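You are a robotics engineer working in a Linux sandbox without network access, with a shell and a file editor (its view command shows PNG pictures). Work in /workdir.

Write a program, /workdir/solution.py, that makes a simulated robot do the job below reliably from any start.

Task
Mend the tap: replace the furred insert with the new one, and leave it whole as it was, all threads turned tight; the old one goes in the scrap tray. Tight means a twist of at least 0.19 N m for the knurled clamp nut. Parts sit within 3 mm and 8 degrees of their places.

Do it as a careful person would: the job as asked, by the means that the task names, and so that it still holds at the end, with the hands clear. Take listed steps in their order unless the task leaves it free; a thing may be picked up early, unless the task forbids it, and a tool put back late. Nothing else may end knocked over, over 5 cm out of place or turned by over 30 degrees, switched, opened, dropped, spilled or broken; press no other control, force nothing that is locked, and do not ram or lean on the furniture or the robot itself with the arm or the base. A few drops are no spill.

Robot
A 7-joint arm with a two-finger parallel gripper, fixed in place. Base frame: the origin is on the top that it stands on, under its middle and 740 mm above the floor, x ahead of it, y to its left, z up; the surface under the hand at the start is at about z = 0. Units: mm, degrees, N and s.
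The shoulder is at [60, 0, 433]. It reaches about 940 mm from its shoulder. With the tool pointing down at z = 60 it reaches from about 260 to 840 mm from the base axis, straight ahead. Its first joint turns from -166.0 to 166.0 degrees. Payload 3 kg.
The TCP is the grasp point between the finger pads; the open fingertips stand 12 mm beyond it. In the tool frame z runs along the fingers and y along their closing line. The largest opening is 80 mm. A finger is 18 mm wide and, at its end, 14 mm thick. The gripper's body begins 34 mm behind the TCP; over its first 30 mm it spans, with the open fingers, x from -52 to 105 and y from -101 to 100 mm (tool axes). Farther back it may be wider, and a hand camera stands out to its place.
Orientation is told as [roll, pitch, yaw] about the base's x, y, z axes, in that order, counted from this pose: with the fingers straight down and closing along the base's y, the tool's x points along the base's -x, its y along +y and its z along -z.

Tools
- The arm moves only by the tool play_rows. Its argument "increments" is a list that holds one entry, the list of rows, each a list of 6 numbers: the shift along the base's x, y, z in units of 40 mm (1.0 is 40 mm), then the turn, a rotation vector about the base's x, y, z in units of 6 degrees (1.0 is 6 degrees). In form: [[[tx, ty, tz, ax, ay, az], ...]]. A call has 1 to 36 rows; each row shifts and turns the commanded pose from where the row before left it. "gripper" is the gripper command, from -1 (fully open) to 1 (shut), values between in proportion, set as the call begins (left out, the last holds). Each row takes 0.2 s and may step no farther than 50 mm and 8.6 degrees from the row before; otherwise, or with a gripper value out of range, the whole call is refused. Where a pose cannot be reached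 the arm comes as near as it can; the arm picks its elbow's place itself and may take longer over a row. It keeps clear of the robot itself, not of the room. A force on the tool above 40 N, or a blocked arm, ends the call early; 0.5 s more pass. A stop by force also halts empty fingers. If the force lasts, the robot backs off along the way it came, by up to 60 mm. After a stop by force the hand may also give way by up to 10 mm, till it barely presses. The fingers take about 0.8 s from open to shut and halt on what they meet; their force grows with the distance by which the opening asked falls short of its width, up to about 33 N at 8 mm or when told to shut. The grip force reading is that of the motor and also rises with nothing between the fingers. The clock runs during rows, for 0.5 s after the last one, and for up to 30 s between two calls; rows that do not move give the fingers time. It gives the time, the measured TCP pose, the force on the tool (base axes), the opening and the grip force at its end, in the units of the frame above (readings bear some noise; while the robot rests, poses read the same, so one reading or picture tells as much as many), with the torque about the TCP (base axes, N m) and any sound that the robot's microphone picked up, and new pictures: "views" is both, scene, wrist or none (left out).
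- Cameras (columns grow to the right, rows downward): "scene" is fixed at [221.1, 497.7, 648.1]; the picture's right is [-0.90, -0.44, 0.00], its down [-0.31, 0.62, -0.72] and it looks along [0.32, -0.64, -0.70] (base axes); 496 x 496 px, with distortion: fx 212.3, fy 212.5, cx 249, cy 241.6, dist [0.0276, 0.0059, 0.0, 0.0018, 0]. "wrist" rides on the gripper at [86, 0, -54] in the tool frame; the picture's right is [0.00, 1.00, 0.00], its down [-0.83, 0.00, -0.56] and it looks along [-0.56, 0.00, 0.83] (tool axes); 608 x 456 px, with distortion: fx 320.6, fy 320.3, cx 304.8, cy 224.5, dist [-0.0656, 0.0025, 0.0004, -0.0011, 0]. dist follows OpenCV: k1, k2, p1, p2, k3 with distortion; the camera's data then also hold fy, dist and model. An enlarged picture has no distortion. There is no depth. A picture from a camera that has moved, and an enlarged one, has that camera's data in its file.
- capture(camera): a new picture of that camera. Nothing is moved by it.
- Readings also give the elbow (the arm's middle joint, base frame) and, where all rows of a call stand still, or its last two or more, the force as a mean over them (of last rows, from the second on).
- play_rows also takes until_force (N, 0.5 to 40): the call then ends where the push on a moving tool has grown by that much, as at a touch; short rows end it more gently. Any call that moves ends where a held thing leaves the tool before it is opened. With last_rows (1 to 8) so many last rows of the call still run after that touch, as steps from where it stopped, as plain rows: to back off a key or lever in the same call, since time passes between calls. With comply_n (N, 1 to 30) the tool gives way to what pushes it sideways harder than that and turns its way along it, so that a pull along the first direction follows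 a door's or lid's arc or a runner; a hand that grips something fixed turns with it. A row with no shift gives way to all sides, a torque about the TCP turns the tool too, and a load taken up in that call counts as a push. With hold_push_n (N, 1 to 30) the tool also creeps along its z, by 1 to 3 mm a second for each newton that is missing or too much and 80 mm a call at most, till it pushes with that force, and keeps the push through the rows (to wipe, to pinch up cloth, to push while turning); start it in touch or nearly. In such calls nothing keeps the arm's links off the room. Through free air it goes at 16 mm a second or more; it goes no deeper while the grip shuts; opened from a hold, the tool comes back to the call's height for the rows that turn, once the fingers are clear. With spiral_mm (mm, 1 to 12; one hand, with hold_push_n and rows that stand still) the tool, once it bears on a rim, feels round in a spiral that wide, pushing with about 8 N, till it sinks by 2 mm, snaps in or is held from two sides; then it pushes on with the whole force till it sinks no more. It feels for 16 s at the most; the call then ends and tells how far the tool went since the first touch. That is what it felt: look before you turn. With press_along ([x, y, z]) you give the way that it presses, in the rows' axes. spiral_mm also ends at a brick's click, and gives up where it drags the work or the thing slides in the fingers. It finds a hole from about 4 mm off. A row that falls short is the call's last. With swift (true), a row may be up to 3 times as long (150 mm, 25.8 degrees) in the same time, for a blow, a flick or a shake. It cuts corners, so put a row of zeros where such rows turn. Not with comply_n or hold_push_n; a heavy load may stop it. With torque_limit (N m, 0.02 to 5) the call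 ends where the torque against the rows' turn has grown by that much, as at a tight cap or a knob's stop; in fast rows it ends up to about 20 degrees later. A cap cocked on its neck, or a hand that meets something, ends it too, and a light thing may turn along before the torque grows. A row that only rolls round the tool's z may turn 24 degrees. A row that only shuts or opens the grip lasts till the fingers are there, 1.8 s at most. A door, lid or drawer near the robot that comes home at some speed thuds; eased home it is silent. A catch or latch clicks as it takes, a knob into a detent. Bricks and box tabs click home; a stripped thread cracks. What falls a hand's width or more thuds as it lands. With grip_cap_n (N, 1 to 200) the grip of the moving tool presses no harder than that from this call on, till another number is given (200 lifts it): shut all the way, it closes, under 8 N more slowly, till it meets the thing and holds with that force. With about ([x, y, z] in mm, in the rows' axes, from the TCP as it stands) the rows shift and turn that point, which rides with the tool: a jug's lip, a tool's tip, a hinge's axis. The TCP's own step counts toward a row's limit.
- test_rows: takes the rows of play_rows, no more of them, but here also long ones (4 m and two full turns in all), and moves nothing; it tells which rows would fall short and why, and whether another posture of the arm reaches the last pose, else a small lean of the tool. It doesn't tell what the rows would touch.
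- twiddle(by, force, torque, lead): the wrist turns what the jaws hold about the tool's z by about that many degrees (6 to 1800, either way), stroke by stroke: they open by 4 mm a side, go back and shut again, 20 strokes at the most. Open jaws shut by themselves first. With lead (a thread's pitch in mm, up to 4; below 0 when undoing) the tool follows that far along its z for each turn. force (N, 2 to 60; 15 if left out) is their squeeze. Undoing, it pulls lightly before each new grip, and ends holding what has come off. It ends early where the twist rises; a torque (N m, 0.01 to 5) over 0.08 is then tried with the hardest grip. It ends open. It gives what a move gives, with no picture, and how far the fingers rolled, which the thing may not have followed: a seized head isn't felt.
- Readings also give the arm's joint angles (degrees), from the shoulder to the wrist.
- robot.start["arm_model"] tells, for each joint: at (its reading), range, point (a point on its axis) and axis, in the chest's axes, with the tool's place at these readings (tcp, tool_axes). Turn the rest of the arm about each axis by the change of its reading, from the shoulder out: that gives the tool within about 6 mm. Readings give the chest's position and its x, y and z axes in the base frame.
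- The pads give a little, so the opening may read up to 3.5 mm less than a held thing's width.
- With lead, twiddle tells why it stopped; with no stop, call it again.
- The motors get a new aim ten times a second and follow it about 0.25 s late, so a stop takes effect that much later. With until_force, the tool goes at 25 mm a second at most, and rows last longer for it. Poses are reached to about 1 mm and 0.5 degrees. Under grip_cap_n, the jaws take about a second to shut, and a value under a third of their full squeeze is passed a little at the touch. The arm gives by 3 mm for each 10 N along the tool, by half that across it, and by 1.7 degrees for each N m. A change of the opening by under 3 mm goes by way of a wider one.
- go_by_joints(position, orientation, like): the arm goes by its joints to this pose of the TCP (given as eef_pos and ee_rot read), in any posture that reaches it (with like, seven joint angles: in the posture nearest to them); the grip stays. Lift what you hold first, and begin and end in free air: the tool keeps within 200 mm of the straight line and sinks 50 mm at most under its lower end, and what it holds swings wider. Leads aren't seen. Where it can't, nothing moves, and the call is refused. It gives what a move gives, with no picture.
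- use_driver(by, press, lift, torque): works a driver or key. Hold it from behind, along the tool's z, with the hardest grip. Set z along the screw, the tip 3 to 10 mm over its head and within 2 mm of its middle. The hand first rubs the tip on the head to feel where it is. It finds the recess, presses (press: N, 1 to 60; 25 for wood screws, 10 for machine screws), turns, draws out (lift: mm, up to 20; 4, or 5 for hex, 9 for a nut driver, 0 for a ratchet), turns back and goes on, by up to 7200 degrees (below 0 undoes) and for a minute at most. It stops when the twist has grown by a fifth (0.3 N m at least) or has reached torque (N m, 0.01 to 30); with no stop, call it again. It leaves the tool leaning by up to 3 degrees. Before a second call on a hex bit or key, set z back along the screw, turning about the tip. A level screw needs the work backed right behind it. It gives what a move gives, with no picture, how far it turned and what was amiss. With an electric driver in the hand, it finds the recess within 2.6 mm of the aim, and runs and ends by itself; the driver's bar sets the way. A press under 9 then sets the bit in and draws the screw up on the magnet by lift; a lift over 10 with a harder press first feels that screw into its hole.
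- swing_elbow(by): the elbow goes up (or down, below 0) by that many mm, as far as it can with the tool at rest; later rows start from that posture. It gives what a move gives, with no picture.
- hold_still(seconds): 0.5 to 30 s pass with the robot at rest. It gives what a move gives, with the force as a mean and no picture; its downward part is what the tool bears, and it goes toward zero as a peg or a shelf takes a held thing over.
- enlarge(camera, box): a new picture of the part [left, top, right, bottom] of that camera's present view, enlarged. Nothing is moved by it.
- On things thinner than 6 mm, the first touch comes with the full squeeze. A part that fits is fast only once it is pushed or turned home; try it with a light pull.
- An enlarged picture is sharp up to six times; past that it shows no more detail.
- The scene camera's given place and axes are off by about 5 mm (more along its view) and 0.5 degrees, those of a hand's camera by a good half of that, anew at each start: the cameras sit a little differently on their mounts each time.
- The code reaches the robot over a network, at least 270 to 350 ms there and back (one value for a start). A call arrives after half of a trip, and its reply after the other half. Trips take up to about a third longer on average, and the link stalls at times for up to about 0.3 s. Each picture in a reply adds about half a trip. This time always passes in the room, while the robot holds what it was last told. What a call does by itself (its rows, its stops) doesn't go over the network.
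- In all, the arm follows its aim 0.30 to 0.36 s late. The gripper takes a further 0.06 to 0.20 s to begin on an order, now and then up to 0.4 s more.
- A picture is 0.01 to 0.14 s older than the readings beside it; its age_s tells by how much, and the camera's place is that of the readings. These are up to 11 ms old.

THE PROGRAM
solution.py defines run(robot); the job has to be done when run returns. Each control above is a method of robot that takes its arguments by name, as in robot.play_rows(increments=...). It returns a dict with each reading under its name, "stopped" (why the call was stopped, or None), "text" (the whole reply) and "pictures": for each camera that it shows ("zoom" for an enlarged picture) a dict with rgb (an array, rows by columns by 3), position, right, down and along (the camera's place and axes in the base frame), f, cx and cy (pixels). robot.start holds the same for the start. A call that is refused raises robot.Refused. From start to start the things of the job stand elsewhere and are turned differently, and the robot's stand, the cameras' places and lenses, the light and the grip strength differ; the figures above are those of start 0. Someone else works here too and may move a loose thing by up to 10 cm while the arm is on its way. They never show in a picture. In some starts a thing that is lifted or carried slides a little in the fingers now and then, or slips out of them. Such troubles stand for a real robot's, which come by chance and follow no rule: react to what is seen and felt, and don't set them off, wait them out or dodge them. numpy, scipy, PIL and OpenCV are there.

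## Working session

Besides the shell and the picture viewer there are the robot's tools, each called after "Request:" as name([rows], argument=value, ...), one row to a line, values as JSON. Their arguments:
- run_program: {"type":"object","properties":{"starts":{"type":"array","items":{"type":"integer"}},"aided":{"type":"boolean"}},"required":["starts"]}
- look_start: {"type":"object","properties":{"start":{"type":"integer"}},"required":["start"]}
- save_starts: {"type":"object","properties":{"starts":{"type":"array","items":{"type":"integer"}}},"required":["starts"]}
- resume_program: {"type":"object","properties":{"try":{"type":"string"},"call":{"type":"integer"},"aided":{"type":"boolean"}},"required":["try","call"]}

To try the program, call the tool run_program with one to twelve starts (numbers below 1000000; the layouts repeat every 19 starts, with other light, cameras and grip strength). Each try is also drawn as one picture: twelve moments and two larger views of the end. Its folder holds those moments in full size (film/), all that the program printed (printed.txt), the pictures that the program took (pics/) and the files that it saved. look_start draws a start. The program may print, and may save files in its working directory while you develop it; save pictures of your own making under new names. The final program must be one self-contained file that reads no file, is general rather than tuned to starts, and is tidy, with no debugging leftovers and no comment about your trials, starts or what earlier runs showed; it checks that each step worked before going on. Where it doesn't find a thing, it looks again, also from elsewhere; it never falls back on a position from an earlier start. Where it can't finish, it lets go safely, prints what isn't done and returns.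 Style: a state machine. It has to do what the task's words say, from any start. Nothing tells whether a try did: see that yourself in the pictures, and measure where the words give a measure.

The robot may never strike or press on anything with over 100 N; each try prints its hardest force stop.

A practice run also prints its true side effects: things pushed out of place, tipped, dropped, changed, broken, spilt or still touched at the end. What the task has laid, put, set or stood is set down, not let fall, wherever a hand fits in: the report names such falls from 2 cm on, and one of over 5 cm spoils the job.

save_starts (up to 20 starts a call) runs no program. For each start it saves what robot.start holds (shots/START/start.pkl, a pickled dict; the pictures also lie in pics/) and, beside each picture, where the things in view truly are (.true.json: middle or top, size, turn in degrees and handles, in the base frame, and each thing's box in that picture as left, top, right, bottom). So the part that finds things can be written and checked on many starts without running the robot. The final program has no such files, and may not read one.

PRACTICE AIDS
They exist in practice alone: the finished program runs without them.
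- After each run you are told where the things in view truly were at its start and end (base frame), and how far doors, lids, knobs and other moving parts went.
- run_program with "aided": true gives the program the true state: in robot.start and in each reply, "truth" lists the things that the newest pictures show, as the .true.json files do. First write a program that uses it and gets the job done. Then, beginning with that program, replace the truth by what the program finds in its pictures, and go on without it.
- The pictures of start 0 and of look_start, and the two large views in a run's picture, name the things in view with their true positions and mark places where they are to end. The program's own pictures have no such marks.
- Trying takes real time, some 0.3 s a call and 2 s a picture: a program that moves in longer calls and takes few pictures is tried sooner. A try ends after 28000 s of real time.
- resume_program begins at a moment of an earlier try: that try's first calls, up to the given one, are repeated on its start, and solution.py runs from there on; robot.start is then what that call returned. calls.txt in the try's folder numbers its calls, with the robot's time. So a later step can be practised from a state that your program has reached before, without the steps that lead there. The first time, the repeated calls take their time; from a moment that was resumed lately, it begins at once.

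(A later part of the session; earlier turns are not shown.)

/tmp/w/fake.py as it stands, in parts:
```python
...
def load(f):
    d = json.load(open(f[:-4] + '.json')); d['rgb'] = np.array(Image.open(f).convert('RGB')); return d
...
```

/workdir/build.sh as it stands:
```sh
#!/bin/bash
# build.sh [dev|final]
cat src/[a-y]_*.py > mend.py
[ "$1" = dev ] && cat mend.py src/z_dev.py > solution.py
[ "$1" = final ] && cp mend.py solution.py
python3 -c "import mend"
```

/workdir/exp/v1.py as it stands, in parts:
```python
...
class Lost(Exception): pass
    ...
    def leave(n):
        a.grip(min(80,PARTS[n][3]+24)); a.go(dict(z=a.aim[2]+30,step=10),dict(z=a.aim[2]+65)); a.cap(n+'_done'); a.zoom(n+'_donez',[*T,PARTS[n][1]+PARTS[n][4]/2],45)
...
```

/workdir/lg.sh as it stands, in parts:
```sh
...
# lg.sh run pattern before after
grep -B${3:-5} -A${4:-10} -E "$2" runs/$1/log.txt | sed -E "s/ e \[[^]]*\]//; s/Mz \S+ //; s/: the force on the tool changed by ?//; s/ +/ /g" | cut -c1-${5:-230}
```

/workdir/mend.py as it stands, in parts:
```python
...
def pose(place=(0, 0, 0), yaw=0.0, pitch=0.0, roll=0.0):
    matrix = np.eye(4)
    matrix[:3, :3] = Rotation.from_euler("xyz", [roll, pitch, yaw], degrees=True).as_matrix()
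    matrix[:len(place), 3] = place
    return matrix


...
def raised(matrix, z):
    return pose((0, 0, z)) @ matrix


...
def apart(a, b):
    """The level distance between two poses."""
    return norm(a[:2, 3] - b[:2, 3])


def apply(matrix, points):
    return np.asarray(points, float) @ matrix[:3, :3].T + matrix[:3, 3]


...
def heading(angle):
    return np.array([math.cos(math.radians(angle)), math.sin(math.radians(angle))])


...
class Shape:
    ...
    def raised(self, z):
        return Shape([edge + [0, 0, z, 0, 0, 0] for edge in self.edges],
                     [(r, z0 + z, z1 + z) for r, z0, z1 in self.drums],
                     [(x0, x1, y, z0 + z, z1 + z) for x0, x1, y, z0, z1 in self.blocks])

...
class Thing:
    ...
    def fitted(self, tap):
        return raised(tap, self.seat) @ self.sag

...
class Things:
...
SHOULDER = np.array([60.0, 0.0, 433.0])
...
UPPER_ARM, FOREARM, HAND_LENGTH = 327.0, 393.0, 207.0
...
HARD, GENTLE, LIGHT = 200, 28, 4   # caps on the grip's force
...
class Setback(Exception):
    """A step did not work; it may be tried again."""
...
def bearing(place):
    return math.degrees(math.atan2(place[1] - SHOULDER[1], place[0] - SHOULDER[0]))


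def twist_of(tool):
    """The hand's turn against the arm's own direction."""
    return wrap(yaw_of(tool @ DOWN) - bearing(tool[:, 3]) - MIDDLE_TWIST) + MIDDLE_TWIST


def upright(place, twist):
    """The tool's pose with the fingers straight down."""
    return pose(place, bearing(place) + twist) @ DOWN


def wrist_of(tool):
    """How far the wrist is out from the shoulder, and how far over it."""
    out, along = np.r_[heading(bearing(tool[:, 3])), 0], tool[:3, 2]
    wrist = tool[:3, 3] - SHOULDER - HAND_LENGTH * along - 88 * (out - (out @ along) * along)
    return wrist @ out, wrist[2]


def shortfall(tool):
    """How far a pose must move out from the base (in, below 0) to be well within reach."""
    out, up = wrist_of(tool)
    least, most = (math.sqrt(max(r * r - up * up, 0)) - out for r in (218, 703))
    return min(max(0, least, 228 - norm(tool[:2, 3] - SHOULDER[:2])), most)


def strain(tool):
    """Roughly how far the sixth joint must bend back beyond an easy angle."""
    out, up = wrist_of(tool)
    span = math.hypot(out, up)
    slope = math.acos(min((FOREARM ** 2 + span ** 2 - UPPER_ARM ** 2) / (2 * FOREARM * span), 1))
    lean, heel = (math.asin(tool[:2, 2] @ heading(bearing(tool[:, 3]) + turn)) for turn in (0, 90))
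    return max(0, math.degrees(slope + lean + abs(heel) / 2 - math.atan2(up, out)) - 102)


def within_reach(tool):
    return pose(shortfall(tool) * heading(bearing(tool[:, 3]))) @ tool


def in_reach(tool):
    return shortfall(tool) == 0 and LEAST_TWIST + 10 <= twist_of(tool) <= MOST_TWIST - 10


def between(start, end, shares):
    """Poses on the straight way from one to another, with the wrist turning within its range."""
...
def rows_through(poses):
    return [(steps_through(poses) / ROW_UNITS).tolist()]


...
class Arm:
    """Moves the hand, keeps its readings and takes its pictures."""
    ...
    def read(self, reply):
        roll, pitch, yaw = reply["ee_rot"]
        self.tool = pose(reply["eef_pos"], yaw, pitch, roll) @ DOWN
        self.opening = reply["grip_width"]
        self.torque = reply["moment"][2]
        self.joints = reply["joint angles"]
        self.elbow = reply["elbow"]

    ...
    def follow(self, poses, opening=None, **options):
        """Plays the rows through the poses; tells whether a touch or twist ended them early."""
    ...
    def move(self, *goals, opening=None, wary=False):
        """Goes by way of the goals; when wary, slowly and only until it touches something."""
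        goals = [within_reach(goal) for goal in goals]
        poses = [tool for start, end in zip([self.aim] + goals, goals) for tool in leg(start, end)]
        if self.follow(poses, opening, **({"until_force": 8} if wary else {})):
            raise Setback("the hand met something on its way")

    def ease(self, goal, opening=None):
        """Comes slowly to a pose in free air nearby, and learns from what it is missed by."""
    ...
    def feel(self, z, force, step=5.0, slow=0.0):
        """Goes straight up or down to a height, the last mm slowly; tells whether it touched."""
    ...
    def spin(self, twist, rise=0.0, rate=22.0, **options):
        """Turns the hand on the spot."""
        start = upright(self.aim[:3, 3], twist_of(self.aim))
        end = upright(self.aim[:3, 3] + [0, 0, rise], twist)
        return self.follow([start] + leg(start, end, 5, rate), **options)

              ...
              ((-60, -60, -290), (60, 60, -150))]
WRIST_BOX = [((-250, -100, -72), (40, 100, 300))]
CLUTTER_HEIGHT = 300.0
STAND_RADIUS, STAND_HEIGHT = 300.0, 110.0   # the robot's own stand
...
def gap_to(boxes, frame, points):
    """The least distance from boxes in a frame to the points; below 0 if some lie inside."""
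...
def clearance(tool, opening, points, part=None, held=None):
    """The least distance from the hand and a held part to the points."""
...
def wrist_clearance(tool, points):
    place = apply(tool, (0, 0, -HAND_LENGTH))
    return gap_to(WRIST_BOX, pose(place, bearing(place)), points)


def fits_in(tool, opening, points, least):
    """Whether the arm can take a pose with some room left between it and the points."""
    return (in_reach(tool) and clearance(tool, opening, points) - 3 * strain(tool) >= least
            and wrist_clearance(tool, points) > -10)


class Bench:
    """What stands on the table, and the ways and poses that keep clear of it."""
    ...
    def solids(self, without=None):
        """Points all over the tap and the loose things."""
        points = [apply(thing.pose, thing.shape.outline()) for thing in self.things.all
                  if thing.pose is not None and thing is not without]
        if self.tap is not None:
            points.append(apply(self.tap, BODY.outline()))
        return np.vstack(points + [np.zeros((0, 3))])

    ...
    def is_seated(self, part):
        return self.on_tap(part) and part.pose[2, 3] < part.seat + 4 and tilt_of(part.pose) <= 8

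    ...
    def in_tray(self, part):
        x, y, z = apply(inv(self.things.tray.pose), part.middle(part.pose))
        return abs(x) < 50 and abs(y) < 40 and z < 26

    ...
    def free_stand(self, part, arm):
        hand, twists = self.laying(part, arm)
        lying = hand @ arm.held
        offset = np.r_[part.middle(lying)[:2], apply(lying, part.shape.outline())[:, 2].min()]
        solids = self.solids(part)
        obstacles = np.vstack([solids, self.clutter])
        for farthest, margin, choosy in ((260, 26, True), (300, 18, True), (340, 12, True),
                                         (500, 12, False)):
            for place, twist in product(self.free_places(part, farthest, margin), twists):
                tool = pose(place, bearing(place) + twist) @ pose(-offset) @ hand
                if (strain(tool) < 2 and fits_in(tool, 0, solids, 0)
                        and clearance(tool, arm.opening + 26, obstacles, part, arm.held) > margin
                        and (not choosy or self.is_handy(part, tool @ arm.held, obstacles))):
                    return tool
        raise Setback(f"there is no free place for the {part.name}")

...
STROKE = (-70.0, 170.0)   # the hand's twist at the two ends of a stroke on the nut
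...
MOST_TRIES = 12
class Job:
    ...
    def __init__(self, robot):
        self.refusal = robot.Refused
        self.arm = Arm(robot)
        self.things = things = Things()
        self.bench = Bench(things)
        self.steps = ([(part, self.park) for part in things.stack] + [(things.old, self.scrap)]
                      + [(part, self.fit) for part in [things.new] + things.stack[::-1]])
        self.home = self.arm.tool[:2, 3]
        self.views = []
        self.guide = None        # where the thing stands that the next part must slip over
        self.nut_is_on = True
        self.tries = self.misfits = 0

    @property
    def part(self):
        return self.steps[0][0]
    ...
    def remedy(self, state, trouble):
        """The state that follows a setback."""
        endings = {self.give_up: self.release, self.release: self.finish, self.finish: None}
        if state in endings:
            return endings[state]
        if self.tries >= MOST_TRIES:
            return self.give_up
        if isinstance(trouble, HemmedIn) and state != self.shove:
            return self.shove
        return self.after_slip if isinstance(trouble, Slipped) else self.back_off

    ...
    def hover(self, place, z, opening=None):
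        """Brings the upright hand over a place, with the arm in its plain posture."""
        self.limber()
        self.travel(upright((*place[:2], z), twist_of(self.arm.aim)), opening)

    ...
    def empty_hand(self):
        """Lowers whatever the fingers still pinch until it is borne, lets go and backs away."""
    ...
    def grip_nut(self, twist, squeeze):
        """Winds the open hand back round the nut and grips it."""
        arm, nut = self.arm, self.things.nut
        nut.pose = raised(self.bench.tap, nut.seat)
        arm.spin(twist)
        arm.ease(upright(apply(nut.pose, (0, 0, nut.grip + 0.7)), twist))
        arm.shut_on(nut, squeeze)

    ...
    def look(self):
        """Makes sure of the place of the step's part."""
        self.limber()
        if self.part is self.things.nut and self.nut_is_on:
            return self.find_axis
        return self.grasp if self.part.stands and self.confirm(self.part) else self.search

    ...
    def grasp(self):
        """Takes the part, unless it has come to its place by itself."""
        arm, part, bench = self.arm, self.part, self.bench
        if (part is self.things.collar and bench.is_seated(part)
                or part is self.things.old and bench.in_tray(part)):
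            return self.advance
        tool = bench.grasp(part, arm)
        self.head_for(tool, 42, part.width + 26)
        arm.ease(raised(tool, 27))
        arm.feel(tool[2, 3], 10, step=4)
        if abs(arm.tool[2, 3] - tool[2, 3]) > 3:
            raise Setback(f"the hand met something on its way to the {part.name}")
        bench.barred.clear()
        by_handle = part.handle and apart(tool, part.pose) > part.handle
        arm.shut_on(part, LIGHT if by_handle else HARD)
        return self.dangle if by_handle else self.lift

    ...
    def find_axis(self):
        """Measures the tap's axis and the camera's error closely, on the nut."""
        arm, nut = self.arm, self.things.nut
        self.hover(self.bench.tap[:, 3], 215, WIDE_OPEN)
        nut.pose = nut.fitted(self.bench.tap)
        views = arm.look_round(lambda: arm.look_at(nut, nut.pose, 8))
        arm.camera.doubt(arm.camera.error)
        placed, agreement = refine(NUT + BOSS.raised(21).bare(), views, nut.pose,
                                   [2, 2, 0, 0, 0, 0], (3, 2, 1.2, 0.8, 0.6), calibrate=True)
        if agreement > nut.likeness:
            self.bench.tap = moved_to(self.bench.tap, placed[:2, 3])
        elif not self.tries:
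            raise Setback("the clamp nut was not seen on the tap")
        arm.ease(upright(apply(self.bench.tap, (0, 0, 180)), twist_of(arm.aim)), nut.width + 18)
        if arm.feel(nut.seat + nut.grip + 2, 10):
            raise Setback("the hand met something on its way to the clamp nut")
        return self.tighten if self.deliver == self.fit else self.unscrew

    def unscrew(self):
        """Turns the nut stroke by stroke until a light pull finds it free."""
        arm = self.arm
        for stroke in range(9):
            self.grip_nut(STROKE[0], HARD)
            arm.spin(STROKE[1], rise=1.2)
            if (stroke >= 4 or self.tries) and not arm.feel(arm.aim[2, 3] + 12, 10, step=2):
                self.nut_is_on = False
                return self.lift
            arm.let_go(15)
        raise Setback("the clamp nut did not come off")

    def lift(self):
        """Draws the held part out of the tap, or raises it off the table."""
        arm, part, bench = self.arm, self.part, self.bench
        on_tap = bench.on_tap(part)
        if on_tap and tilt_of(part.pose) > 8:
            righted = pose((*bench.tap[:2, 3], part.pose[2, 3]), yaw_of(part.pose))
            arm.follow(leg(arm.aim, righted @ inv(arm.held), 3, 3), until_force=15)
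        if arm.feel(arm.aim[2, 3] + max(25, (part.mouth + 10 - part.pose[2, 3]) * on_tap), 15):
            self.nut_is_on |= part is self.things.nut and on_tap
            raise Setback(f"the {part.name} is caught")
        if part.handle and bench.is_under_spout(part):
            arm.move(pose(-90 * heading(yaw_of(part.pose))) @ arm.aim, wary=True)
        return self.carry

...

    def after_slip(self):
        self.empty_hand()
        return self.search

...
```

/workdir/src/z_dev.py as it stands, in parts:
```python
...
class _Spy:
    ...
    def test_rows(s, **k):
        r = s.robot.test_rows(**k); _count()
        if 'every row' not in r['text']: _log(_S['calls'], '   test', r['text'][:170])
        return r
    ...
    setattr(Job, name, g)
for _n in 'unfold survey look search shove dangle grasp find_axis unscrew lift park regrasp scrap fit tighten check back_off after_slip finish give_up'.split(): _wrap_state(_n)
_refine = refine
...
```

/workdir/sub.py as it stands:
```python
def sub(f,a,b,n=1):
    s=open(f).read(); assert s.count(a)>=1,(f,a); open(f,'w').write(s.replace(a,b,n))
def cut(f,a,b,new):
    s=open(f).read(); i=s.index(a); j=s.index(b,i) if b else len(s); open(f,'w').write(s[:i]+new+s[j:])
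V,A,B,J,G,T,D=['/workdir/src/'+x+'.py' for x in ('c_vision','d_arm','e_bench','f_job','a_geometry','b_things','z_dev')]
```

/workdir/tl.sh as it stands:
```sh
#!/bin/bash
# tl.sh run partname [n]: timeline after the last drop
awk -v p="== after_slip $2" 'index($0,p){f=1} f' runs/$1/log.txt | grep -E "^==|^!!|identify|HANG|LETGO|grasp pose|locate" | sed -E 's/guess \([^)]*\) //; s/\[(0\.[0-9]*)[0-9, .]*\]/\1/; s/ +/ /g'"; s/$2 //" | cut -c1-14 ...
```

```bash
cd /workdir; for s in 055_start3 055_start10 024_start46; do echo "#### $s"; grep DROP runs/$s/printed.txt; grep -B8 -A52 "clamp nut is caught" runs/$s/log.txt | grep -vE "pic|n7  t|n3  t|n1 " | sed -E "s/ e \[[^]]*\]//; s/ j [-0-9 ]*//; s/: the force on the tool changed by ?//; s/\['stops.*//; s/ +/ /g" | cut -c1-170; done
```

```text
#### 055_start3
DROP ('cartridge', 'park') park (151.6 388.4 70.5 y2.1 t0.2) off 214
DROP ('clamp nut', 'fit') fit (354.9 322.7 185.4 y95.3 t0.1) off 1
DROP ('shroud', 'fit') fit (355.3 323.4 174.0 y45.5 t0.2) off 0
== grasp clamp nut tries 2
 grasp pose (354.9 323.5 150.5 y90.1 t0.0) twist 43 room -11
280 n24 {'until_f': 8, 'gripper': -0.84} t 565.8 p [353.8, 324.4, 192.7] r [0.1, 0.2, 90.0] F [-0.7, 0.1, -0.6] Mz -0.03 w 74.1 f 0.1
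281 n5 t 567.8 p [354.6, 324.5, 176.9] r [0.1, 0.2, 90.0] F [0.2, -0.1, -0.2] Mz 0.0 w 74.1 f 0.1
282 n8 {'until_f': 10} t 570.4 p [354.4, 323.1, 150.4] r [0.1, 0.2, 90.0] F [1.3, -0.7, -0.4] Mz 0.02 w 74.1 f 0.0
== lift clamp nut tries 2
284 n21 {'until_f': 15} t 574.3 p [355.0, 322.9, 151.0] r [-0.1, 0.1, 89.9] F [2.3, 0.9, 0.2] Mz 0.03 w 47.0 f 27.8STOP stopped in row 3
!! Setback the clamp nut is caught
== back_off clamp nut tries 3
286 n11 {'until_f': 15} t 579.0 p [355.1, 323.8, 201.4] r [-0.1, 0.1, 89.9] F [0.0, -0.2, -0.2] Mz 0.01 w 71.1 f 0.1
== look clamp nut tries 3
== find_axis clamp nut tries 3
287 n4 {'gripper': -1.0} t 580.8 p [355.0, 323.3, 214.3] r [-0.1, 0.1, 89.9] F [-0.2, 0.5, 0.0] Mz 0.0 w 79.8 f 0.0
288 n9 t 583.6 p [355.0, 323.8, 214.3] r [-0.2, -0.1, -42.6] F [-0.4, -0.7, -1.0] Mz 0.0 w 79.8 f 0.1
296 n10 {'gripper': -0.64} t 596.1 p [354.2, 322.9, 179.0] r [0.0, 0.1, -132.3] F [0.5, -0.5, -0.4] Mz -0.02 w 65.8 f 0.1
297 n7 {'until_f': 10} t 598.5 p [355.7, 322.5, 152.6] r [0.0, 0.1, -132.4] F [0.2, 0.4, 0.3] Mz 0.0 w 65.8 f 0.0
 tap (355.0 323.5 0.0 y45.2 t0.0) tray (553.9 563.2 0.0 y45.1 t0.0) new (355.3 323.3 88.0 y45.0 t0.0) cam [ 1.32 0.1 2.16 -0.36 0.37 -0.06] TRUE [510.0, 314.0, 33.0] y49.
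== tighten clamp nut tries 3
301 n36 {'torque_': 0.17} t 613.0 p [355.2, 323.6, 150.0] r [-0.1, 0.1, -22.2] F [0.8, 0.3, -2.7] Mz -0.02 w 47.5 f 28.3
303 n13 t 618.9 p [354.7, 323.3, 150.7] r [-0.1, -0.1, -142.0] F [-1.2, -0.6, -0.1] Mz 0.0 w 62.7 f 0.1
307 n36 {'torque_': 0.17} t 632.4 p [354.7, 323.6, 150.6] r [0.1, 0.0, -22.3] F [-0.6, 3.7, 0.4] Mz 0.0 w 47.6 f 27.9
309 n13 t 637.3 p [355.5, 322.5, 150.9] r [0.2, 0.2, -142.3] F [0.2, 1.0, -0.9] Mz -0.02 w 62.4 f 0.0
313 n36 {'torque_': 0.17} t 651.8 p [355.1, 323.8, 150.8] r [0.0, -0.2, -22.1] F [0.5, 0.7, 0.3] Mz -0.03 w 47.1 f 27.9
315 n13 t 657.6 p [354.4, 323.5, 151.2] r [-0.3, 0.0, -142.2] F [0.7, 0.3, -0.1] Mz 0.0 w 61.8 f 0.1
318 n36 {'torque_': 0.17} t 662.6 p [354.8, 323.5, 152.1] r [-0.4, -0.2, -143.8] F [-0.3, 0.6, 0.0] Mz -0.06 w 47.3 f 28.1STOP stopped in row 3: the torque grew by the am
331 n36 {'torque_': 0.17} t 685.1 p [355.3, 324.0, 150.8] r [0.2, 0.0, 179.5] F [-1.6, -0.7, 0.5] Mz -0.01 w 47.4 f 27.9STOP stopped in row 9: the torque grew by the amou
#### 055_start10
DROP ('heat stop ring', 'park') lift (633.1 172.2 184.9 y-135.2 t0.0) off 2
DROP ('shroud', 'park') park (423.6 125.7 202.6 y-143.6 t0.1) off 217
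DROP ('clamp nut', 'fit') fit (549.3 434.6 199.0 y109.7 t0.1) off 277
DROP ('heat stop ring', 'fit') fit (461.5 150.0 126.9 y155.4 t0.1) off 175
379 n34 {'until_f': 5} t 820.8 p [634.3, 170.9, 152.4] r [0.1, -0.3, -174.9] F [0.7, -0.9, -1.5] Mz 0.04 w 46.9 f 30.5STOP stopped in row 33: the force on the tool change
380 n5 {'until_f': 10} t 822.4 p [634.3, 171.0, 152.4] r [0.1, -0.3, -174.9] F [0.3, -1.3, 1.0] Mz -0.04 w 46.9 f 30.7STOP stopped in row 4
381 n10 {'hold_pu': 6, 'spiral_': 3} t 827.4 p [634.3, 171.0, 152.3] r [0.1, -0.3, -174.9] F [-1.3, -1.6, 1.5] Mz -0.02 w 46.9 f 30.5STOP stopped in row 10: it sank and b
382 n5 {'until_f': 5} t 828.9 p [634.3, 170.9, 152.3] r [0.1, -0.3, -174.9] F [1.7, 0.3, -1.6] Mz 0.0 w 46.9 f 30.5STOP stopped in row 3
!! Setback the clamp nut did not go home
== back_off clamp nut tries 2
== lift clamp nut tries 2
383 n20 {'until_f': 15} t 830.4 p [634.0, 170.9, 152.6] r [0.2, -0.4, -174.9] F [0.6, -0.4, -2.2] Mz 0.04 w 46.5 f 29.8STOP stopped in row 3
!! Setback the clamp nut is caught
!! Setback the clamp nut is caught
== back_off clamp nut tries 3
385 n11 {'until_f': 15} t 835.3 p [634.6, 171.9, 203.4] r [0.2, -0.4, -174.9] F [-0.3, -0.4, 0.2] Mz 0.03 w 70.7 f 0.0
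== look clamp nut tries 3
== find_axis clamp nut tries 3
386 n4 {'gripper': -1.0} t 837.1 p [635.7, 171.5, 215.1] r [-0.1, 0.1, -174.9] F [0.7, -0.6, 0.7] Mz -0.02 w 80.2 f 0.1
395 n10 {'gripper': -0.64} t 851.5 p [635.6, 171.7, 178.8] r [0.2, 0.2, -73.4] F [-0.2, -0.1, -0.3] Mz 0.0 w 65.8 f 0.0
396 n7 {'until_f': 10} t 853.9 p [636.0, 170.9, 151.8] r [0.2, 0.2, -73.4] F [-0.2, 0.0, 0.3] Mz 0.0 w 65.8 f 0.0
 tap (635.3 171.5 0.0 y-135.2 t0.0) tray (418.2 -106.2 0.0 y63.3 t0.0) new (635.2 171.0 88.0 y44.8 t0.0) cam [-0.26 -4.25 5.18 -0.28 -0.1 -0.08] TRUE [384.0, 116.0, 33.0]
== tighten clamp nut tries 3
397 n14 t 857.8 p [635.6, 171.3, 151.9] r [-0.1, -0.3, -173.1] F [-0.1, -0.1, 0.1] Mz 0.03 w 65.8 f 0.1
400 n36 {'torque_': 0.17} t 870.0 p [634.9, 171.1, 150.2] r [0.0, 0.0, -53.4] F [-1.3, -2.6, 0.8] Mz 0.02 w 47.1 f 25.4
402 n13 t 875.0 p [635.2, 172.1, 150.9] r [0.0, -0.1, -173.1] F [-0.3, -0.8, -0.8] Mz -0.01 w 61.8 f 0.1
405 n36 {'torque_': 0.17} t 887.1 p [634.8, 171.2, 150.7] r [-0.1, 0.3, -53.5] F [-3.6, -0.9, 0.4] Mz 0.07 w 47.7 f 25.6
407 n13 t 892.2 p [635.4, 171.8, 152.5] r [0.3, 0.1, -173.2] F [0.0, -1.2, 1.1] Mz -0.02 w 62.3 f 0.0
411 n36 {'torque_': 0.17} t 906.8 p [634.9, 171.1, 150.0] r [-0.1, -0.1, -53.6] F [1.1, -0.4, -0.3] Mz 0.03 w 47.6 f 24.9
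413 n13 t 912.8 p [635.1, 172.7, 151.9] r [0.0, 0.1, -173.2] F [0.4, -0.4, 0.6] Mz -0.03 w 62.7 f 0.0
417 n36 {'torque_': 0.17} t 927.0 p [635.1, 171.2, 150.5] r [-0.1, 0.2, -53.4] F [1.6, 0.1, 0.0] Mz -0.02 w 46.7 f 25.0
419 n13 t 933.0 p [635.4, 172.1, 151.2] r [-0.2, 0.3, -173.2] F [-0.6, 0.3, -0.3] Mz -0.02 w 62.2 f 0.0
423 n36 {'torque_': 0.17} t 947.2 p [635.6, 170.5, 150.9] r [0.0, -0.1, -53.3] F [0.3, 0.5, 0.2] Mz 0.26 w 47.5 f 25.1
== check clamp nut tries 3
#### 024_start46
== grasp clamp nut tries 1
 grasp pose (278.0 619.7 150.5 y119.9 t0.0) twist 49 room 200
117 n4 {'gripper': -0.84} t 259.4 p [278.7, 620.8, 192.5] r [0.1, -0.2, 120.0] F [-0.4, -0.7, -0.5] Mz 0.0 w 73.8 f 0.0 j7 -71.4 
118 n5 t 261.4 p [277.4, 618.6, 177.0] r [0.1, -0.2, 120.0] F [0.2, 0.1, 0.3] Mz -0.04 w 73.8 f 0.1 j7 -71.9 
119 n8 {'until_f': 10} t 264.1 p [277.5, 619.7, 149.3] r [0.1, -0.3, 120.0] F [0.3, -0.2, 0.6] Mz -0.01 w 73.8 f 0.1 j7 -73.2 
== lift clamp nut tries 1
121 n21 {'until_f': 15} t 267.8 p [277.9, 619.8, 149.4] r [0.0, -0.1, 120.0] F [0.2, -0.7, 0.8] Mz -0.03 w 47.7 f 43.1 j7 -72.9 STOP stopped in row 3
!! Setback the clamp nut is caught
== back_off clamp nut tries 2
== lift clamp nut tries 2
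122 n21 {'until_f': 15} t 269.3 p [277.9, 619.8, 149.5] r [0.0, -0.2, 120.0] F [-1.0, 0.4, 0.1] Mz -0.05 w 47.7 f 42.8 j7 -72.7 STOP stopped in row 3
!! Setback the clamp nut is caught
== back_off clamp nut tries 3
== lift clamp nut tries 3
123 n21 {'until_f': 15} t 270.8 p [277.9, 619.8, 149.5] r [0.0, -0.2, 120.0] F [0.8, 0.2, 0.5] Mz -0.03 w 47.7 f 43.0 j7 -72.5 STOP stopped in row 3
!! Setback the clamp nut is caught
== back_off clamp nut tries 4
== lift clamp nut tries 4
124 n21 {'until_f': 15} t 272.3 p [278.0, 619.7, 149.6] r [0.0, -0.2, 120.0] F [0.5, 1.4, 0.3] Mz 0.0 w 47.7 f 43.1 j7 -72.3 STOP stopped in row 3
!! Setback the clamp nut is caught
== back_off clamp nut tries 5
== lift clamp nut tries 5
125 n21 {'until_f': 15} t 273.8 p [277.8, 619.1, 149.8] r [-0.1, -0.3, 120.0] F [0.6, 2.6, 0.4] Mz 0.0 w 47.7 f 43.0 j7 -72.3 STOP stopped in row 3
!! Setback the clamp nut is caught
== back_off clamp nut tries 6
== lift clamp nut tries 6
126 n21 {'until_f': 15} t 279.1 p [278.4, 619.0, 247.1] r [0.0, -0.2, 120.0] F [-0.6, -0.3, -1.7] Mz 0.0 w 47.7 f 42.4 j7 -68.7 
== park clamp nut tries 6
128 n23 t 285.2 p [416.7, 447.2, 124.8] r [-0.1, -0.3, 30.0] F [1.0, 0.2, -2.9] Mz 0.01 w 47.7 f 42.5 j7 -15.3 
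129 n24 {'until_f': 4} t 290.5 p [418.8, 445.3, 56.3] r [-0.1, -0.3, 30.0] F [-0.4, -0.6, -2.2] Mz 0.0 w 47.7 f 43.0 j7 -18.6 STOP stopped in row 21: the force on the too
== check clamp nut tries 6
 locate clamp nut guess (418.7 445.1 0.0 y179.9 t0.0) -> (419.8 445.7 0.0 y179.9 t0.0) [0.88, 0.15] TRUE [420.0, 446.0, 28.0] y-60.0 t0
== look cartridge tries 0
 grasp pose (278.1 620.1 156.5 y104.9 t0.0) twist 34 room 200
134 n17 {'gripper': -1.0} t 299.2 p [277.9, 620.5, 220.9] r [-0.2, 0.1, 105.1] F [0.1, 0.4, -0.4] Mz 0.06 w 79.7 f 0.0 j7 -55.3 
 locate cartridge guess (278.1 620.1 110.0 y-90.1 t0.0) -> (278.2 620.4 110.0 y-90.1 t0.0) [0.96, 0.52] TRUE [278.0, 620.0, 146.0] y-90.0 t0
== grasp cartridge tries 0
 grasp pose (278.2 620.4 156.5 y104.9 t0.0) twist 34 room 200
137 n4 {'gripper': -0.24} t 302.8 p [278.6, 620.3, 199.0] r [-0.2, 0.1, 105.1] F [0.2, 0.6, -0.2] Mz 0.01 w 49.8 f 0.2 j7 -55.9 
138 n5 t 304.8 p [278.4, 620.4, 183.6] r [-0.2, 0.1, 105.0] F [0.4, -0.1, 0.5] Mz -0.02 w 49.8 f 0.1 j7 -56.2 
139 n8 {'until_f': 10} t 307.4 p [278.3, 619.2, 154.8] r [-0.1, 0.1, 105.0] F [0.1, -0.2, 0.1] Mz 0.0 w 49.8 f 0.0 j7 -56.9 
== lift cartridge tries 0
141 n5 {'until_f': 15} t 310.9 p [278.4, 620.3, 172.3] r [-0.2, 0.1, 105.1] F [1.1, 0.1, -0.1] Mz -0.01 w 23.8 f 43.3 j7 -56.7 
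== park cartridge tries 0
143 n14 t 315.4 p [57.6, 730.9, 114.7] r [0.0, 0.2, 135.0] F [-0.1, 0.3, -0.5] Mz -0.04 w 23.8 f 42.4 j7 -60.2 
144 n24 {'until_f': 4} t 320.6 p [59.0, 730.1, 44.8] r [0.0, 0.1, 135.0] F [-0.6, 0.5, 1.0] Mz 0.04 w 23.8 f 43.0 j7 -59.5 STOP stopped in row 22: the force on the tool c
== check cartridge tries 0
 locate cartridge guess (58.2 730.9 0.0 y-60.2 t0.0) -> (59.1 730.8 0.0 y-60.2 t0.0) [0.94] TRUE [59.0, 731.0, 36.0] y-60.0 t0
== look furred insert tries 0
 grasp pose (278.1 620.1 112.5 y119.9 t0.0) twist 49 room 200
149 n12 {'gripper': -1.0} t 328.6 p [281.4, 619.3, 178.1] r [0.1, -0.2, 119.9] F [0.2, 1.0, 0.3] Mz 0.0 w 79.6 f 0.0 j7 -69.9 
 locate furred insert guess (278.1 620.1 88.0 y-90.1 t0.0) -> (277.7 620.6 88.0 y-90.1 t0.0) [0.85, 0.16] TRUE [278.0, 621.0, 102.0] y-90.0 t0
== grasp furred insert tries 0
 grasp pose (277.7 620.6 112.5 y119.9 t0.0) twist 49 room 200
152 n4 {'gripper': -0.49} t 332.1 p [278.8, 620.0, 155.8] r [0.1, -0.2, 119.9] F [0.5, 0.0, 0.3] Mz 0.05 w 59.7 f 0.0 j7 -70.1 
153 n5 t 334.1 p [278.5, 621.3, 139.8] r [0.1, -0.2, 119.9] F [0.0, -0.1, -0.1] Mz 0.0 w 59.7 f 0.1 j7 -70.2 
154 n8 {'until_f': 10} t 336.7 p [278.8, 620.5, 113.7] r [0.1, -0.2, 119.9] F [0.3, 0.2, -0.3] Mz -0.02 w 59.7 f 0.0 j7 -71.5 
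== lift furred insert tries 0
156 n6 {'until_f': 15} t 341.2 p [278.1, 620.9, 133.7] r [0.1, -0.2, 120.0] F [-0.4, -0.8, -1.0] Mz -0.02 w 33.4 f 43.2 j7 -70.7 
== scrap furred insert tries 0
158 n16 t 346.8 p [311.7, 310.5, 94.9] r [0.2, -0.1, 149.7] F [0.6, 0.1, -0.5] Mz -0.02 w 33.4 f 42.4 j7 -136.7 
 locate scrap tray guess (311.7 310.1 0.0 y90.0 t0.0) -> (309.1 309.9 0.0 y90.1 t0.0) [0.62, 0.56] TRUE [308.0, 310.0, 13.0] y-90.0 t0
161 n4 t 350.7 p [308.9, 309.4, 74.7] r [0.2, -0.1, 149.7] F [-0.6, -0.1, -0.2] Mz 0.02 w 33.4 f 42.4 j7 -141.3 
162 n5 t 352.7 p [310.8, 310.0, 63.7] r [0.2, -0.1, 149.7] F [0.2, 0.1, -0.1] Mz -0.01 w 33.4 f 42.9 j7 -142.9 
```

```bash
cd /workdir; cp -r src src_v7; grep -m1 "   tap" runs/055_start4/log.txt | cut -c1-200; ./tl.sh 055_start4 lever 14; cat feas.py | head -40; grep -m1 "   tap" runs/055_start2/log.txt | cut -c1-200;  grep -E "locate new|identify new|^!!" runs/055_start2/log.txt | cut -c1-200 | head
```

```text
   tap (418.1 -457.9 0.0 y134.9 t0.0) tray (416.9 -258.4 0.0 y81.6 t0.0) new (332.4 -107.7 0.0 y57.6 t0.0) cam [ 1.01 -1.16 -0.61  0.07 -0.25  0.32] TRUE [419.0, -458.0, 121.0] y135.0 t0 cpu 3.9
== after_slip tries 1
 identify -> (491.9 -584.0 2.3 y83.8 t9.6) 0.59 TRUE [496.0, -546.0, 11.0] y84.0 t7
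!! HemmedIn the hand has no room at the lever
== shove tries 2
 identify -> (485.5 -592.9 2.4 y83.5 t8.6) 0.58 TRUE [490.0, -555.0, 11.0] y84.0 t7
!! HemmedIn the hand has no room at the lever
== shove tries 3
 identify -> (485.7 -593.4 2.6 y84.0 t9.6) 0.61 TRUE [490.0, -555.0, 11.0] y84.0 t7
!! HemmedIn the hand has no room at the lever
== shove tries 4
!! HemmedIn the hand has no room to push the lever
!! HemmedIn the hand has no room at the lever
== shove tries 6
!! HemmedIn the hand has no room to push the lever
from ld import *
import sys, time, collections
from multiprocessing import Pool
Bs=pickle.load(open('/tmp/w/benches.pkl','rb'))
class A:
    aim=M.upright((400,0,300),45)
    def first_in_reach(s,o): return M.ranked(o)[0][0]
def one(a):
    name,seed=a; rng=np.random.default_rng(seed); b=Bs[seed%19]
    T=M.Things(); B=M.Bench(T); B.tap,T.tray.pose,T.new.pose,B.grid,B.room,B.clutter=[b[k] for k in 'tap tray new grid room clutter'.split()]
    part=getattr(T,name); order=T.stack+[T.old]
    for i,p in enumerate(order): p.pose=p.fitted(B.tap) if i>order.index(part) else M.pose((-900,100*i,0))
    while True:
        rests=part.rests(2) if name!='ring' else [part.rest]; rest=rests[rng.integers(len(rests))]
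        P=B.tap@M.pose(rng.uniform(45,170)*M.heading(rng.uniform(0,360)),rng.uniform(0,360))@rest
        pts=M.apply(M.inv(B.tap)@P,part.shape.outline())
        on=(pts[:,0]>-73)&(pts[:,0]<134)&(abs(pts[:,1])<59)
        if on.mean()>0.6: P=M.raised(P,6.7)
        elif on.any(): continue
        pts=M.apply(P,part.shape.outline())
        if M.gap_to(M.PLATE.boxes(),B.tap,pts+[0,0,1])>0 and B.is_open(part,P) and M.gap_to([((-65,-55,-5),(65,55,25))],T.tray.pose,pts)>0 and M.gap_to(T.new.shape.boxes(),T.new.pose,pts)>0: break
    part.pose=P; t=time.time(); res=''
    for k in range(3):
        try: B.grasp(part,A()); res+='G'; break
        except M.HemmedIn:
            try: s,e=B.sweep(part); res+='s'; d=(e-s)[:3,3]; part.pose=M.pose(d*(1-8/M.norm(d)))@part.pose
            except M.HemmedIn: res+='X'; break
    L=M.inv(B.tap)@P
    f=lambda p: np.round((M.inv(B.tap)@p)[:2,3])
    return name,res,time.time()-t,seed,np.round(part.middle(L)),round(M.yaw_of(L)),round(M.tilt_of(L)),'end',f(part.pose),'r %.0f room %.0f'%(M.norm(part.pose[:2,3]-(60,0)),B.room_at(part.pose[:,3])),'tray',f(T.tray.pose),'new',f(T.new.pose)
if __name__=='__main__':
    n=int(sys.argv[1])
    R=Pool(2).map(one,[(nm,s) for nm in sys.argv[2:] for s in range(n)],4)
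    for nm in sys.argv[2:]: print(nm,dict(collections.Counter(r[1] for r in R if r[0]==nm)),'max t %.1f'%max(r[2] for r in R if r[0]==nm))
    for r in R:
        if 'G' not in r[1]: print(r[0],r[1],*r[3:])
   tap (569.7 -78.0 0.0 y179.9 t0.0) tray (259.9 -106.4 0.0 y-0.1 t0.0) new (334.2 77.8 0.0 y69.6 t0.0) cam [ 0.03 -0.26 -3.2  -0.04 -0.06 -0.24] TRUE [570.0, -78.0, 121.0] y180.0 t0 cpu 4.1
!! Slipped practice
!! HemmedIn the hand has no room at the lever
!! Slipped practice
!! Slipped practice
    locate new insert guess (334.2 77.8 0.0 y69.6 t0.0) -> (334.8 77.2 0.0 y69.3 t0.0) [0.94, 0.18, 0.94] TRUE [335.0, 77.0, 14.0] y-111.0 t0
!! Setback the fingers did not close on the new insert
    locate new insert guess (334.8 77.2 0.0 y69.3 t0.0) -> None [0.01, 0.0, 0.0] TRUE [240.0, 94.0, 14.0] y-123.0 t0
    identify new insert guess (239.7 94.0 0.0 y0.0 t0.0) -> (239.8 94.1 0.0 y56.5 t0.0) [0.9, 0.9, 0.81, 0.8, 0.24, 0.21] TRUE [240.0, 94.0, 14.0] y-123.0 t0
!! HemmedIn the hand has no room at the new insert
!! HemmedIn the hand has no room to push the new insert
```

```bash
cd /workdir; python3 - <<'E'
from ld import *
Bs=pickle.load(open('/tmp/w/benches.pkl','rb')); b=Bs[4]
T=M.Things(); B=M.Bench(T); B.tap,T.tray.pose,T.new.pose,B.grid,B.room,B.clutter=[b[k] for k in 'tap tray new grid room clutter'.split()]
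for p in T.stack+[T.old]: p.pose=p.fitted(B.tap)
part=T.lever; part.pose=M.pose((491.9,-584,2.3),83.8,8)
S=B.solids(part)
for turn in (0,180,15,-15,165,195):
  for lean in (0,-15,15,-22,22,-28,28):
    tool=part.pose@M.pose((0,0,part.grip),turn,lean)@M.DOWN
    print(turn,lean,'tw %.0f sf %.0f cl %.0f st %.0f wc %.0f'%(M.twist_of(tool),M.shortfall(tool),M.clearance(tool,63,S),M.strain(tool),M.wrist_clearance(tool,S)), 'fit twist %.0f'%M.twist_of(part.fitted(B.tap)@M.pose((0,0,part.grip),turn,lean)@M.DOWN))
E
cat > solution.py <<'E'
exec(open('/workdir/mend.py').read()) if False else None
E
cp mend.py solution.py; cat >> solution.py <<'E'

def run(robot):
    arm = Arm(robot)
    for b in (27, -40):
        arm.move(upright((*(SHOULDER[:2] + 330 * heading(b)), 300), 45))
        for r in (228, 215, 203, 190, 175):
            out = []
            for tw in (-60, 0, 45, 90, 150):
                res = ''
                for z in (90, 24):
                    tool = upright((*(SHOULDER[:2] + r * heading(b)), z), tw)
                    way = between(arm.aim, raised(tool, 80), np.linspace(0, 1, 5))[1:] + [tool]
                    t = robot.test_rows(increments=rows_through([arm.aim] + way))['text']
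                    res += '.' if 'every row' in t else 'X'
                    if 'every row' not in t and tw == 45 and z == 24: print('   ', t[:330])
                out.append(res)
            print(b, r, out)
E
```

```text
0 0 tw 137 sf 0 cl 17 st 0 wc -32 fit twist 187
0 -15 tw 137 sf 0 cl 23 st 0 wc -31 fit twist 187
0 15 tw 137 sf 0 cl -13 st 0 wc -46 fit twist 187
0 -22 tw 137 sf -3 cl 24 st 0 wc -36 fit twist 187
0 22 tw 137 sf 0 cl -19 st 0 wc -57 fit twist 187
0 -28 tw 137 sf -21 cl 24 st 0 wc -42 fit twist 187
0 28 tw 137 sf 0 cl -25 st 0 wc -51 fit twist 187
180 0 tw -43 sf 0 cl -1 st 0 wc -32 fit twist 7
180 -15 tw -43 sf 0 cl -5 st 0 wc -46 fit twist 7
180 15 tw -43 sf 0 cl 1 st 0 wc -31 fit twist 7
180 -22 tw -43 sf 0 cl -13 st 0 wc -57 fit twist 7
180 22 tw -43 sf -3 cl 4 st 0 wc -36 fit twist 7
180 -28 tw -43 sf 0 cl -21 st 0 wc -51 fit twist 7
180 28 tw -43 sf -21 cl 7 st 0 wc -42 fit twist 7
15 0 tw 152 sf 0 cl 30 st 0 wc -32 fit twist 202
15 -15 tw 152 sf 0 cl 33 st 0 wc -31 fit twist 202
15 15 tw 153 sf 0 cl -9 st 0 wc -46 fit twist 202
15 -22 tw 152 sf -15 cl 32 st 0 wc -36 fit twist 202
15 22 tw 153 sf 0 cl -21 st 0 wc -57 fit twist 202
15 -28 tw 151 sf -37 cl 31 st 0 wc -42 fit twist 202
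15 28 tw 154 sf 0 cl -27 st 0 wc -62 fit twist 202
-15 0 tw 122 sf 0 cl -5 st 0 wc -32 fit twist 172
-15 -15 tw 123 sf 0 cl 16 st 0 wc -31 fit twist 172
-15 15 tw 121 sf 0 cl -15 st 0 wc -46 fit twist 172
-15 -22 tw 123 sf 0 cl 17 st 0 wc -36 fit twist 172
-15 22 tw 121 sf 0 cl -18 st 0 wc -47 fit twist 172
-15 -28 tw 123 sf -0 cl 17 st 0 wc -42 fit twist 172
-15 28 tw 121 sf 0 cl -18 st 0 wc -44 fit twist 171
165 0 tw -58 sf 0 cl 4 st 0 wc -32 fit twist -8
165 -15 tw -59 sf 0 cl -14 st 0 wc -46 fit twist -8
165 15 tw -57 sf 0 cl 16 st 0 wc -31 fit twist -8
165 -22 tw -59 sf 0 cl -16 st 0 wc -47 fit twist -8
165 22 tw -57 sf 0 cl 17 st 0 wc -36 fit twist -8
165 -28 tw -59 sf 0 cl -22 st 0 wc -44 fit twist -9
165 28 tw -57 sf -0 cl 17 st 0 wc -42 fit twist -8
195 0 tw -28 sf 0 cl -16 st 0 wc -32 fit twist 22
195 -15 tw -27 sf 0 cl -27 st 0 wc -46 fit twist 22
195 15 tw -28 sf 0 cl -1 st 0 wc -31 fit twist 22
195 -22 tw -27 sf 0 cl -29 st 0 wc -57 fit twist 22
195 22 tw -28 sf -15 cl 8 st 0 wc -36 fit twist 22
195 -28 tw -26 sf 0 cl -32 st 0 wc -62 fit twist 22
195 28 tw -29 sf -37 cl 13 st 0 wc -42 fit twist 22
```

Request:
run_program(starts=[2], aided=true)

```text
start 2: the program ran to its end; ended at 42 s after 102 calls; force stops 0; side effects: none; picture: runs/056_start2/film.png
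truly, at the start (base frame, mm): new insert middle [335.0, 77.0, 14.0], turned -111.0 degrees; tap shroud middle [570.0, -78.0, 121.0], turned 180.0 degrees; heat stop ring middle [570.0, -78.0, 160.0], turned -180.0 degrees; tap lever middle [533.0, -78.0, 176.0], turned 180.0 degrees; scrap tray top [260.0, -108.0, 4.0], turned 180.0 degrees
truly, at the end (base frame, mm): new insert middle [335.0, 77.0, 14.0], turned -111.0 degrees; tap shroud middle [570.0, -78.0, 121.0], turned 180.0 degrees; heat stop ring middle [570.0, -78.0, 160.0], turned -180.0 degrees; tap lever middle [533.0, -78.0, 176.0], turned 180.0 degrees; scrap tray top [260.0, -108.0, 4.0], turned 180.0 degrees; leaflet middle [327.0, -308.0, 133.0], turned 177.0 degrees; scrap tray middle [260.0, -108.0, 13.0], turned 180.0 degrees
27 228 ['X.', 'X.', 'X.', 'X.', 'X.']
27 215 ['X.', 'X.', 'X.', 'X.', 'X.']
    would fall short: row 5 (row 5: the arm would meet the robot's body; short by 42.0 mm and 0.0 degrees; no clear posture reaches the last pose from here; it does with the tool turned by [-7.0, 13.0, 0.0] degrees about the base axes)
27 203 ['XX', 'XX', 'XX', 'XX', 'X.']
    would fall short: row 2, 3, 4, 5 (row 2: the arm would meet the robot's body; short by 6.0 mm and 0.0 degrees; no clear posture reaches the last pose from here; it does with the tool turned by [-14.0, 27.0, 0.0] degrees about the base axes)
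27 190 ['XX', 'XX', 'XX', 'XX', 'XX']
    would fall short: row 2, 3, 4, 5 (row 2: the arm would meet the robot's body; short by 40.0 mm and 0.0 degrees; no clear posture reaches the last pose from here; it does with the tool turned by [9.0, 29.0, 0.0] degrees about the base axes)
27 175 ['XX', 'XX', 'XX', 'XX', 'XX']
-40 228 ['XX', 'XX', 'X.', 'XX', 'X.']
-40 215 ['XX', 'XX', 'X.', 'XX', 'X.']
    would fall short: row 5 (row 5: the arm would meet the robot's body; short by 32.0 mm and 0.0 degrees; no clear posture reaches the last pose from here; it does with the tool turned by [10.0, 11.0, 0.0] degrees about the base axes)
-40 203 ['XX', 'XX', 'XX', 'XX', 'X.']
    would fall short: row 3, 4, 5 (row 3: joint 4 at its end (1 is at the shoulder); short by 50.0 mm and 0.0 degrees; no clear posture reaches the last pose from here; it does with the tool turned by [15.0, 1.0, 0.0] degrees about the base axes)
-40 190 ['XX', 'XX', 'XX', 'XX', 'XX']
    would fall short: row 2, 3, 4, 5 (row 2: joint 4 at its end (1 is at the shoulder); short by 6.0 mm and 0.0 degrees; no clear posture reaches the last pose from here; it does with the tool turned by [-3.0, 30.0, 0.0] degrees about the base axes)
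-40 175 ['XX', 'XX', 'XX', 'XX', 'XX']
```

```bash
cd /workdir; python3 - <<'E'
from sub import *
# reach: the inner limit is for the hand's body
sub(A,'''    least, most = (math.sqrt(max(r * r - up * up, 0)) - out for r in (218, 703))
    return min(max(0, least, 228 - norm(tool[:2, 3] - SHOULDER[:2])), most)


def strain(tool):
    """Roughly how far the sixth joint must bend back beyond an easy angle."""
    out, up = wrist_of(tool)
    span = math.hypot(out, up)
    slope = math.acos(min((FOREARM ** 2 + span ** 2 - UPPER_ARM ** 2) / (2 * FOREARM * span), 1))
    lean, heel = (math.asin(tool[:2, 2] @ heading(bearing(tool[:, 3]) + turn)) for turn in (0, 90))
    return max(0, math.degrees(slope + lean + abs(heel) / 2 - math.atan2(up, out)) - 102)
''','''    least, most = (math.sqrt(max(r * r - up * up, 0)) - out for r in (218, 703))
    body = apply(tool, (0, 0, -100)) - SHOULDER
    return min(max(0, least, 228 - norm(body[:2])), most)


def forearm_slope(tool):
    """How steeply the forearm comes down to the wrist."""
    out, up = wrist_of(tool)
    span = math.hypot(out, up)
    bend = math.acos(min((FOREARM ** 2 + span ** 2 - UPPER_ARM ** 2) / (2 * FOREARM * span), 1))
    return math.degrees(bend - math.atan2(up, out))


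def strain(tool):
    """Roughly how far the sixth joint must bend back beyond an easy angle."""
    lean, heel = (math.asin(tool[:2, 2] @ heading(bearing(tool[:, 3]) + turn)) for turn in (0, 90))
    return max(0, forearm_slope(tool) + math.degrees(lean + abs(heel) / 2) - 102)
''')
sub(B,'''WRIST_BOX = [((-250, -100, -72), (40, 100, 300))]
''','''WRIST_BOX = [((-250, -100, -72), (40, 100, 300))]   # all the room that the wrist may take
FOREARM_BOX = [((-FOREARM, -100, -56), (45, 100, 56))]
''')
sub(B,'''def fits_in(tool, opening, points, least):
    """Whether the arm can take a pose with some room left between it and the points."""
    return (in_reach(tool) and clearance(tool, opening, points) - 3 * strain(tool) >= least
            and wrist_clearance(tool, points) > -10)
''','''def forearm_clearance(tool, points):
    out, up = wrist_of(tool)
    frame = pose(SHOULDER, bearing(tool[:, 3])) @ pose((out, 0, up), pitch=forearm_slope(tool))
    return gap_to(FOREARM_BOX, frame, points)


def fits_in(tool, opening, points, least):
    """Whether the arm can take a pose with some room left between it and the points."""
    return (in_reach(tool) and clearance(tool, opening, points) - 3 * strain(tool) >= least
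            and forearm_clearance(tool, points) > least + 5)
''')
sub(B,'''                if (strain(tool) < 2 and fits_in(tool, 0, solids, 0)
''','''                if (strain(tool) < 2 and in_reach(tool) and wrist_clearance(tool, solids) > -10
''')
# job
sub(J,'''        self.nut_is_on = True
        self.tries = self.misfits = 0

    @property''','''        self.nut_is_on = True
        self.axis_is_known = False
        self.tries = self.misfits = 0

    @property''')
sub(J,'''            return self.find_axis
''','''            return self.straddle_nut if self.axis_is_known else self.find_axis
''')
sub(J,'''            raise Setback("the clamp nut was not seen on the tap")
        arm.ease(upright(apply(self.bench.tap, (0, 0, 180)), twist_of(arm.aim)), nut.width + 18)
''','''            raise Setback("the clamp nut was not seen on the tap")
        self.axis_is_known = True
        return self.straddle_nut

    def straddle_nut(self):
        """Brings the open fingers down on either side of the nut."""
        arm, nut, tap = self.arm, self.things.nut, self.bench.tap
        if apart(arm.aim, tap) > 5 or arm.aim[2, 3] > 220:
            self.hover(tap[:, 3], 215)
        arm.ease(upright(apply(tap, (0, 0, 180)), twist_of(arm.aim)), nut.width + 18)
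''')
sub(J,'''            self.grip_nut(STROKE[0], HARD)
            arm.spin(STROKE[1], rise=1.2)
''','''            self.grip_nut(STROKE[0], HARD)
            if self.tries:   # a nut that has fallen back may be wedged on its thread
                arm.follow([raised(arm.aim, 3)] * 2)
            arm.spin(STROKE[1], rise=1.2, rate=10 if self.tries else 22)
''')
sub(J,'''        if arm.feel(arm.aim[2, 3] + max(25, (part.mouth + 10 - part.pose[2, 3]) * on_tap), 15):
            self.nut_is_on |= part is self.things.nut and on_tap
            raise''','''        caught = arm.feel(arm.aim[2, 3] + max(25, (part.mouth + 10 - part.pose[2, 3]) * on_tap), 15)
        if part is self.things.nut:
            self.nut_is_on = caught and on_tap
        if caught:
            raise''')
sub(J,'''        if (part is self.things.collar and bench.is_seated(part)
                or part is self.things.old and bench.in_tray(part)):
            return self.advance
''','''        if part is self.things.collar and bench.is_seated(part):
            return self.advance
''')
sub(J,'''        if self.tries >= MOST_TRIES:
            return self.give_up
''','''        if state == self.grasp and self.deliver == self.scrap and self.bench.in_tray(self.part):
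            return self.leave
        if self.tries >= MOST_TRIES:
            return self.give_up
''')
sub(J,'''    def after_slip(self):''','''    def leave(self):
        """Lets the furred insert be where it lies in the tray, as it cannot be taken again."""
        self.empty_hand()
        return self.advance

    def after_slip(self):''')
sub(D,"find_axis unscrew","find_axis straddle_nut leave unscrew")
E
./build.sh dev; python3 - 60 lever shroud nut cartridge old < feas.py 2>&1 | cut -c1-150 | head -30
```

```text
lever {'sG': 19, 'G': 31, 'ssG': 5, 'X': 3, 'sss': 2} max t 7.2
shroud {'G': 59, 'sG': 1} max t 1.1
nut {'G': 56, 'X': 1, 'sss': 1, 'sG': 2} max t 2.0
cartridge {'sG': 10, 'G': 46, 'sX': 2, 'sss': 1, 'X': 1} max t 5.0
old {'sG': 12, 'G': 44, 'X': 3, 'sX': 1} max t 3.9
lever X 11 [ 59. -27.  22.] 25 7 end [ 57. -28.] r 506 room 141 tray [311.  30.] new [185. -55.]
lever X 32 [-149.   49.   19.] -156 90 end [-144.   37.] r 780 room 248 tray [310.  29.] new [218. -74.]
lever X 36 [ 64. -51.  25.] 55 90 end [ 74. -59.] r 505 room 272 tray [ 215. -111.] new [  13. -115.]
lever sss 40 [135. -42.  25.] 111 90 end [168.  53.] r 366 room 92 tray [310.  30.] new [ 236. -155.]
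lever sss 44 [ 42. -50.  22.] 59 7 end [-53. -67.] r 633 room 226 tray [311.  29.] new [ 192. -160.]
nut X 8 [-70. 153.  28.] 104 180 end [-70. 153.] r 784 room 235 tray [310.  30.] new [186. -33.]
nut sss 36 [ 51. -43.  31.] 145 90 end [125. -89.] r 458 room 302 tray [ 215. -111.] new [  13. -115.]
cartridge sX 9 [ 71. -30.  25.] 29 90 end [37. 30.] r 498 room 112 tray [311.  32.] new [ 255. -166.]
cartridge sss 10 [ 55. -33.  25.] 144 90 end [ 195. -203.] r 342 room 216 tray [310.  29.] new [  23. -150.]
cartridge X 26 [59. -4. 25.] -13 90 end [68. 31.] r 460 room 216 tray [311.  30.] new [ -23. -137.]
cartridge sX 52 [83. -1. 25.] 143 90 end [ 81. -14.] r 527 room 256 tray [310.  34.] new [ 107. -142.]
old X 3 [-52.  23.  21.] 172 0 end [-52.  23.] r 389 room 176 tray [311.  31.] new [ 276. -147.]
old X 4 [120.  -9.  24.] 119 90 end [108. -16.] r 473 room 208 tray [ 142. -140.] new [ 308. -187.]
old sX 11 [ 57. -28.  21.] 25 0 end [80. -5.] r 537 room 117 tray [311.  30.] new [185. -55.]
old X 43 [58. -6. 24.] 32 90 end [50.  6.] r 587 room 121 tray [311.  30.] new [-6. 96.]
```

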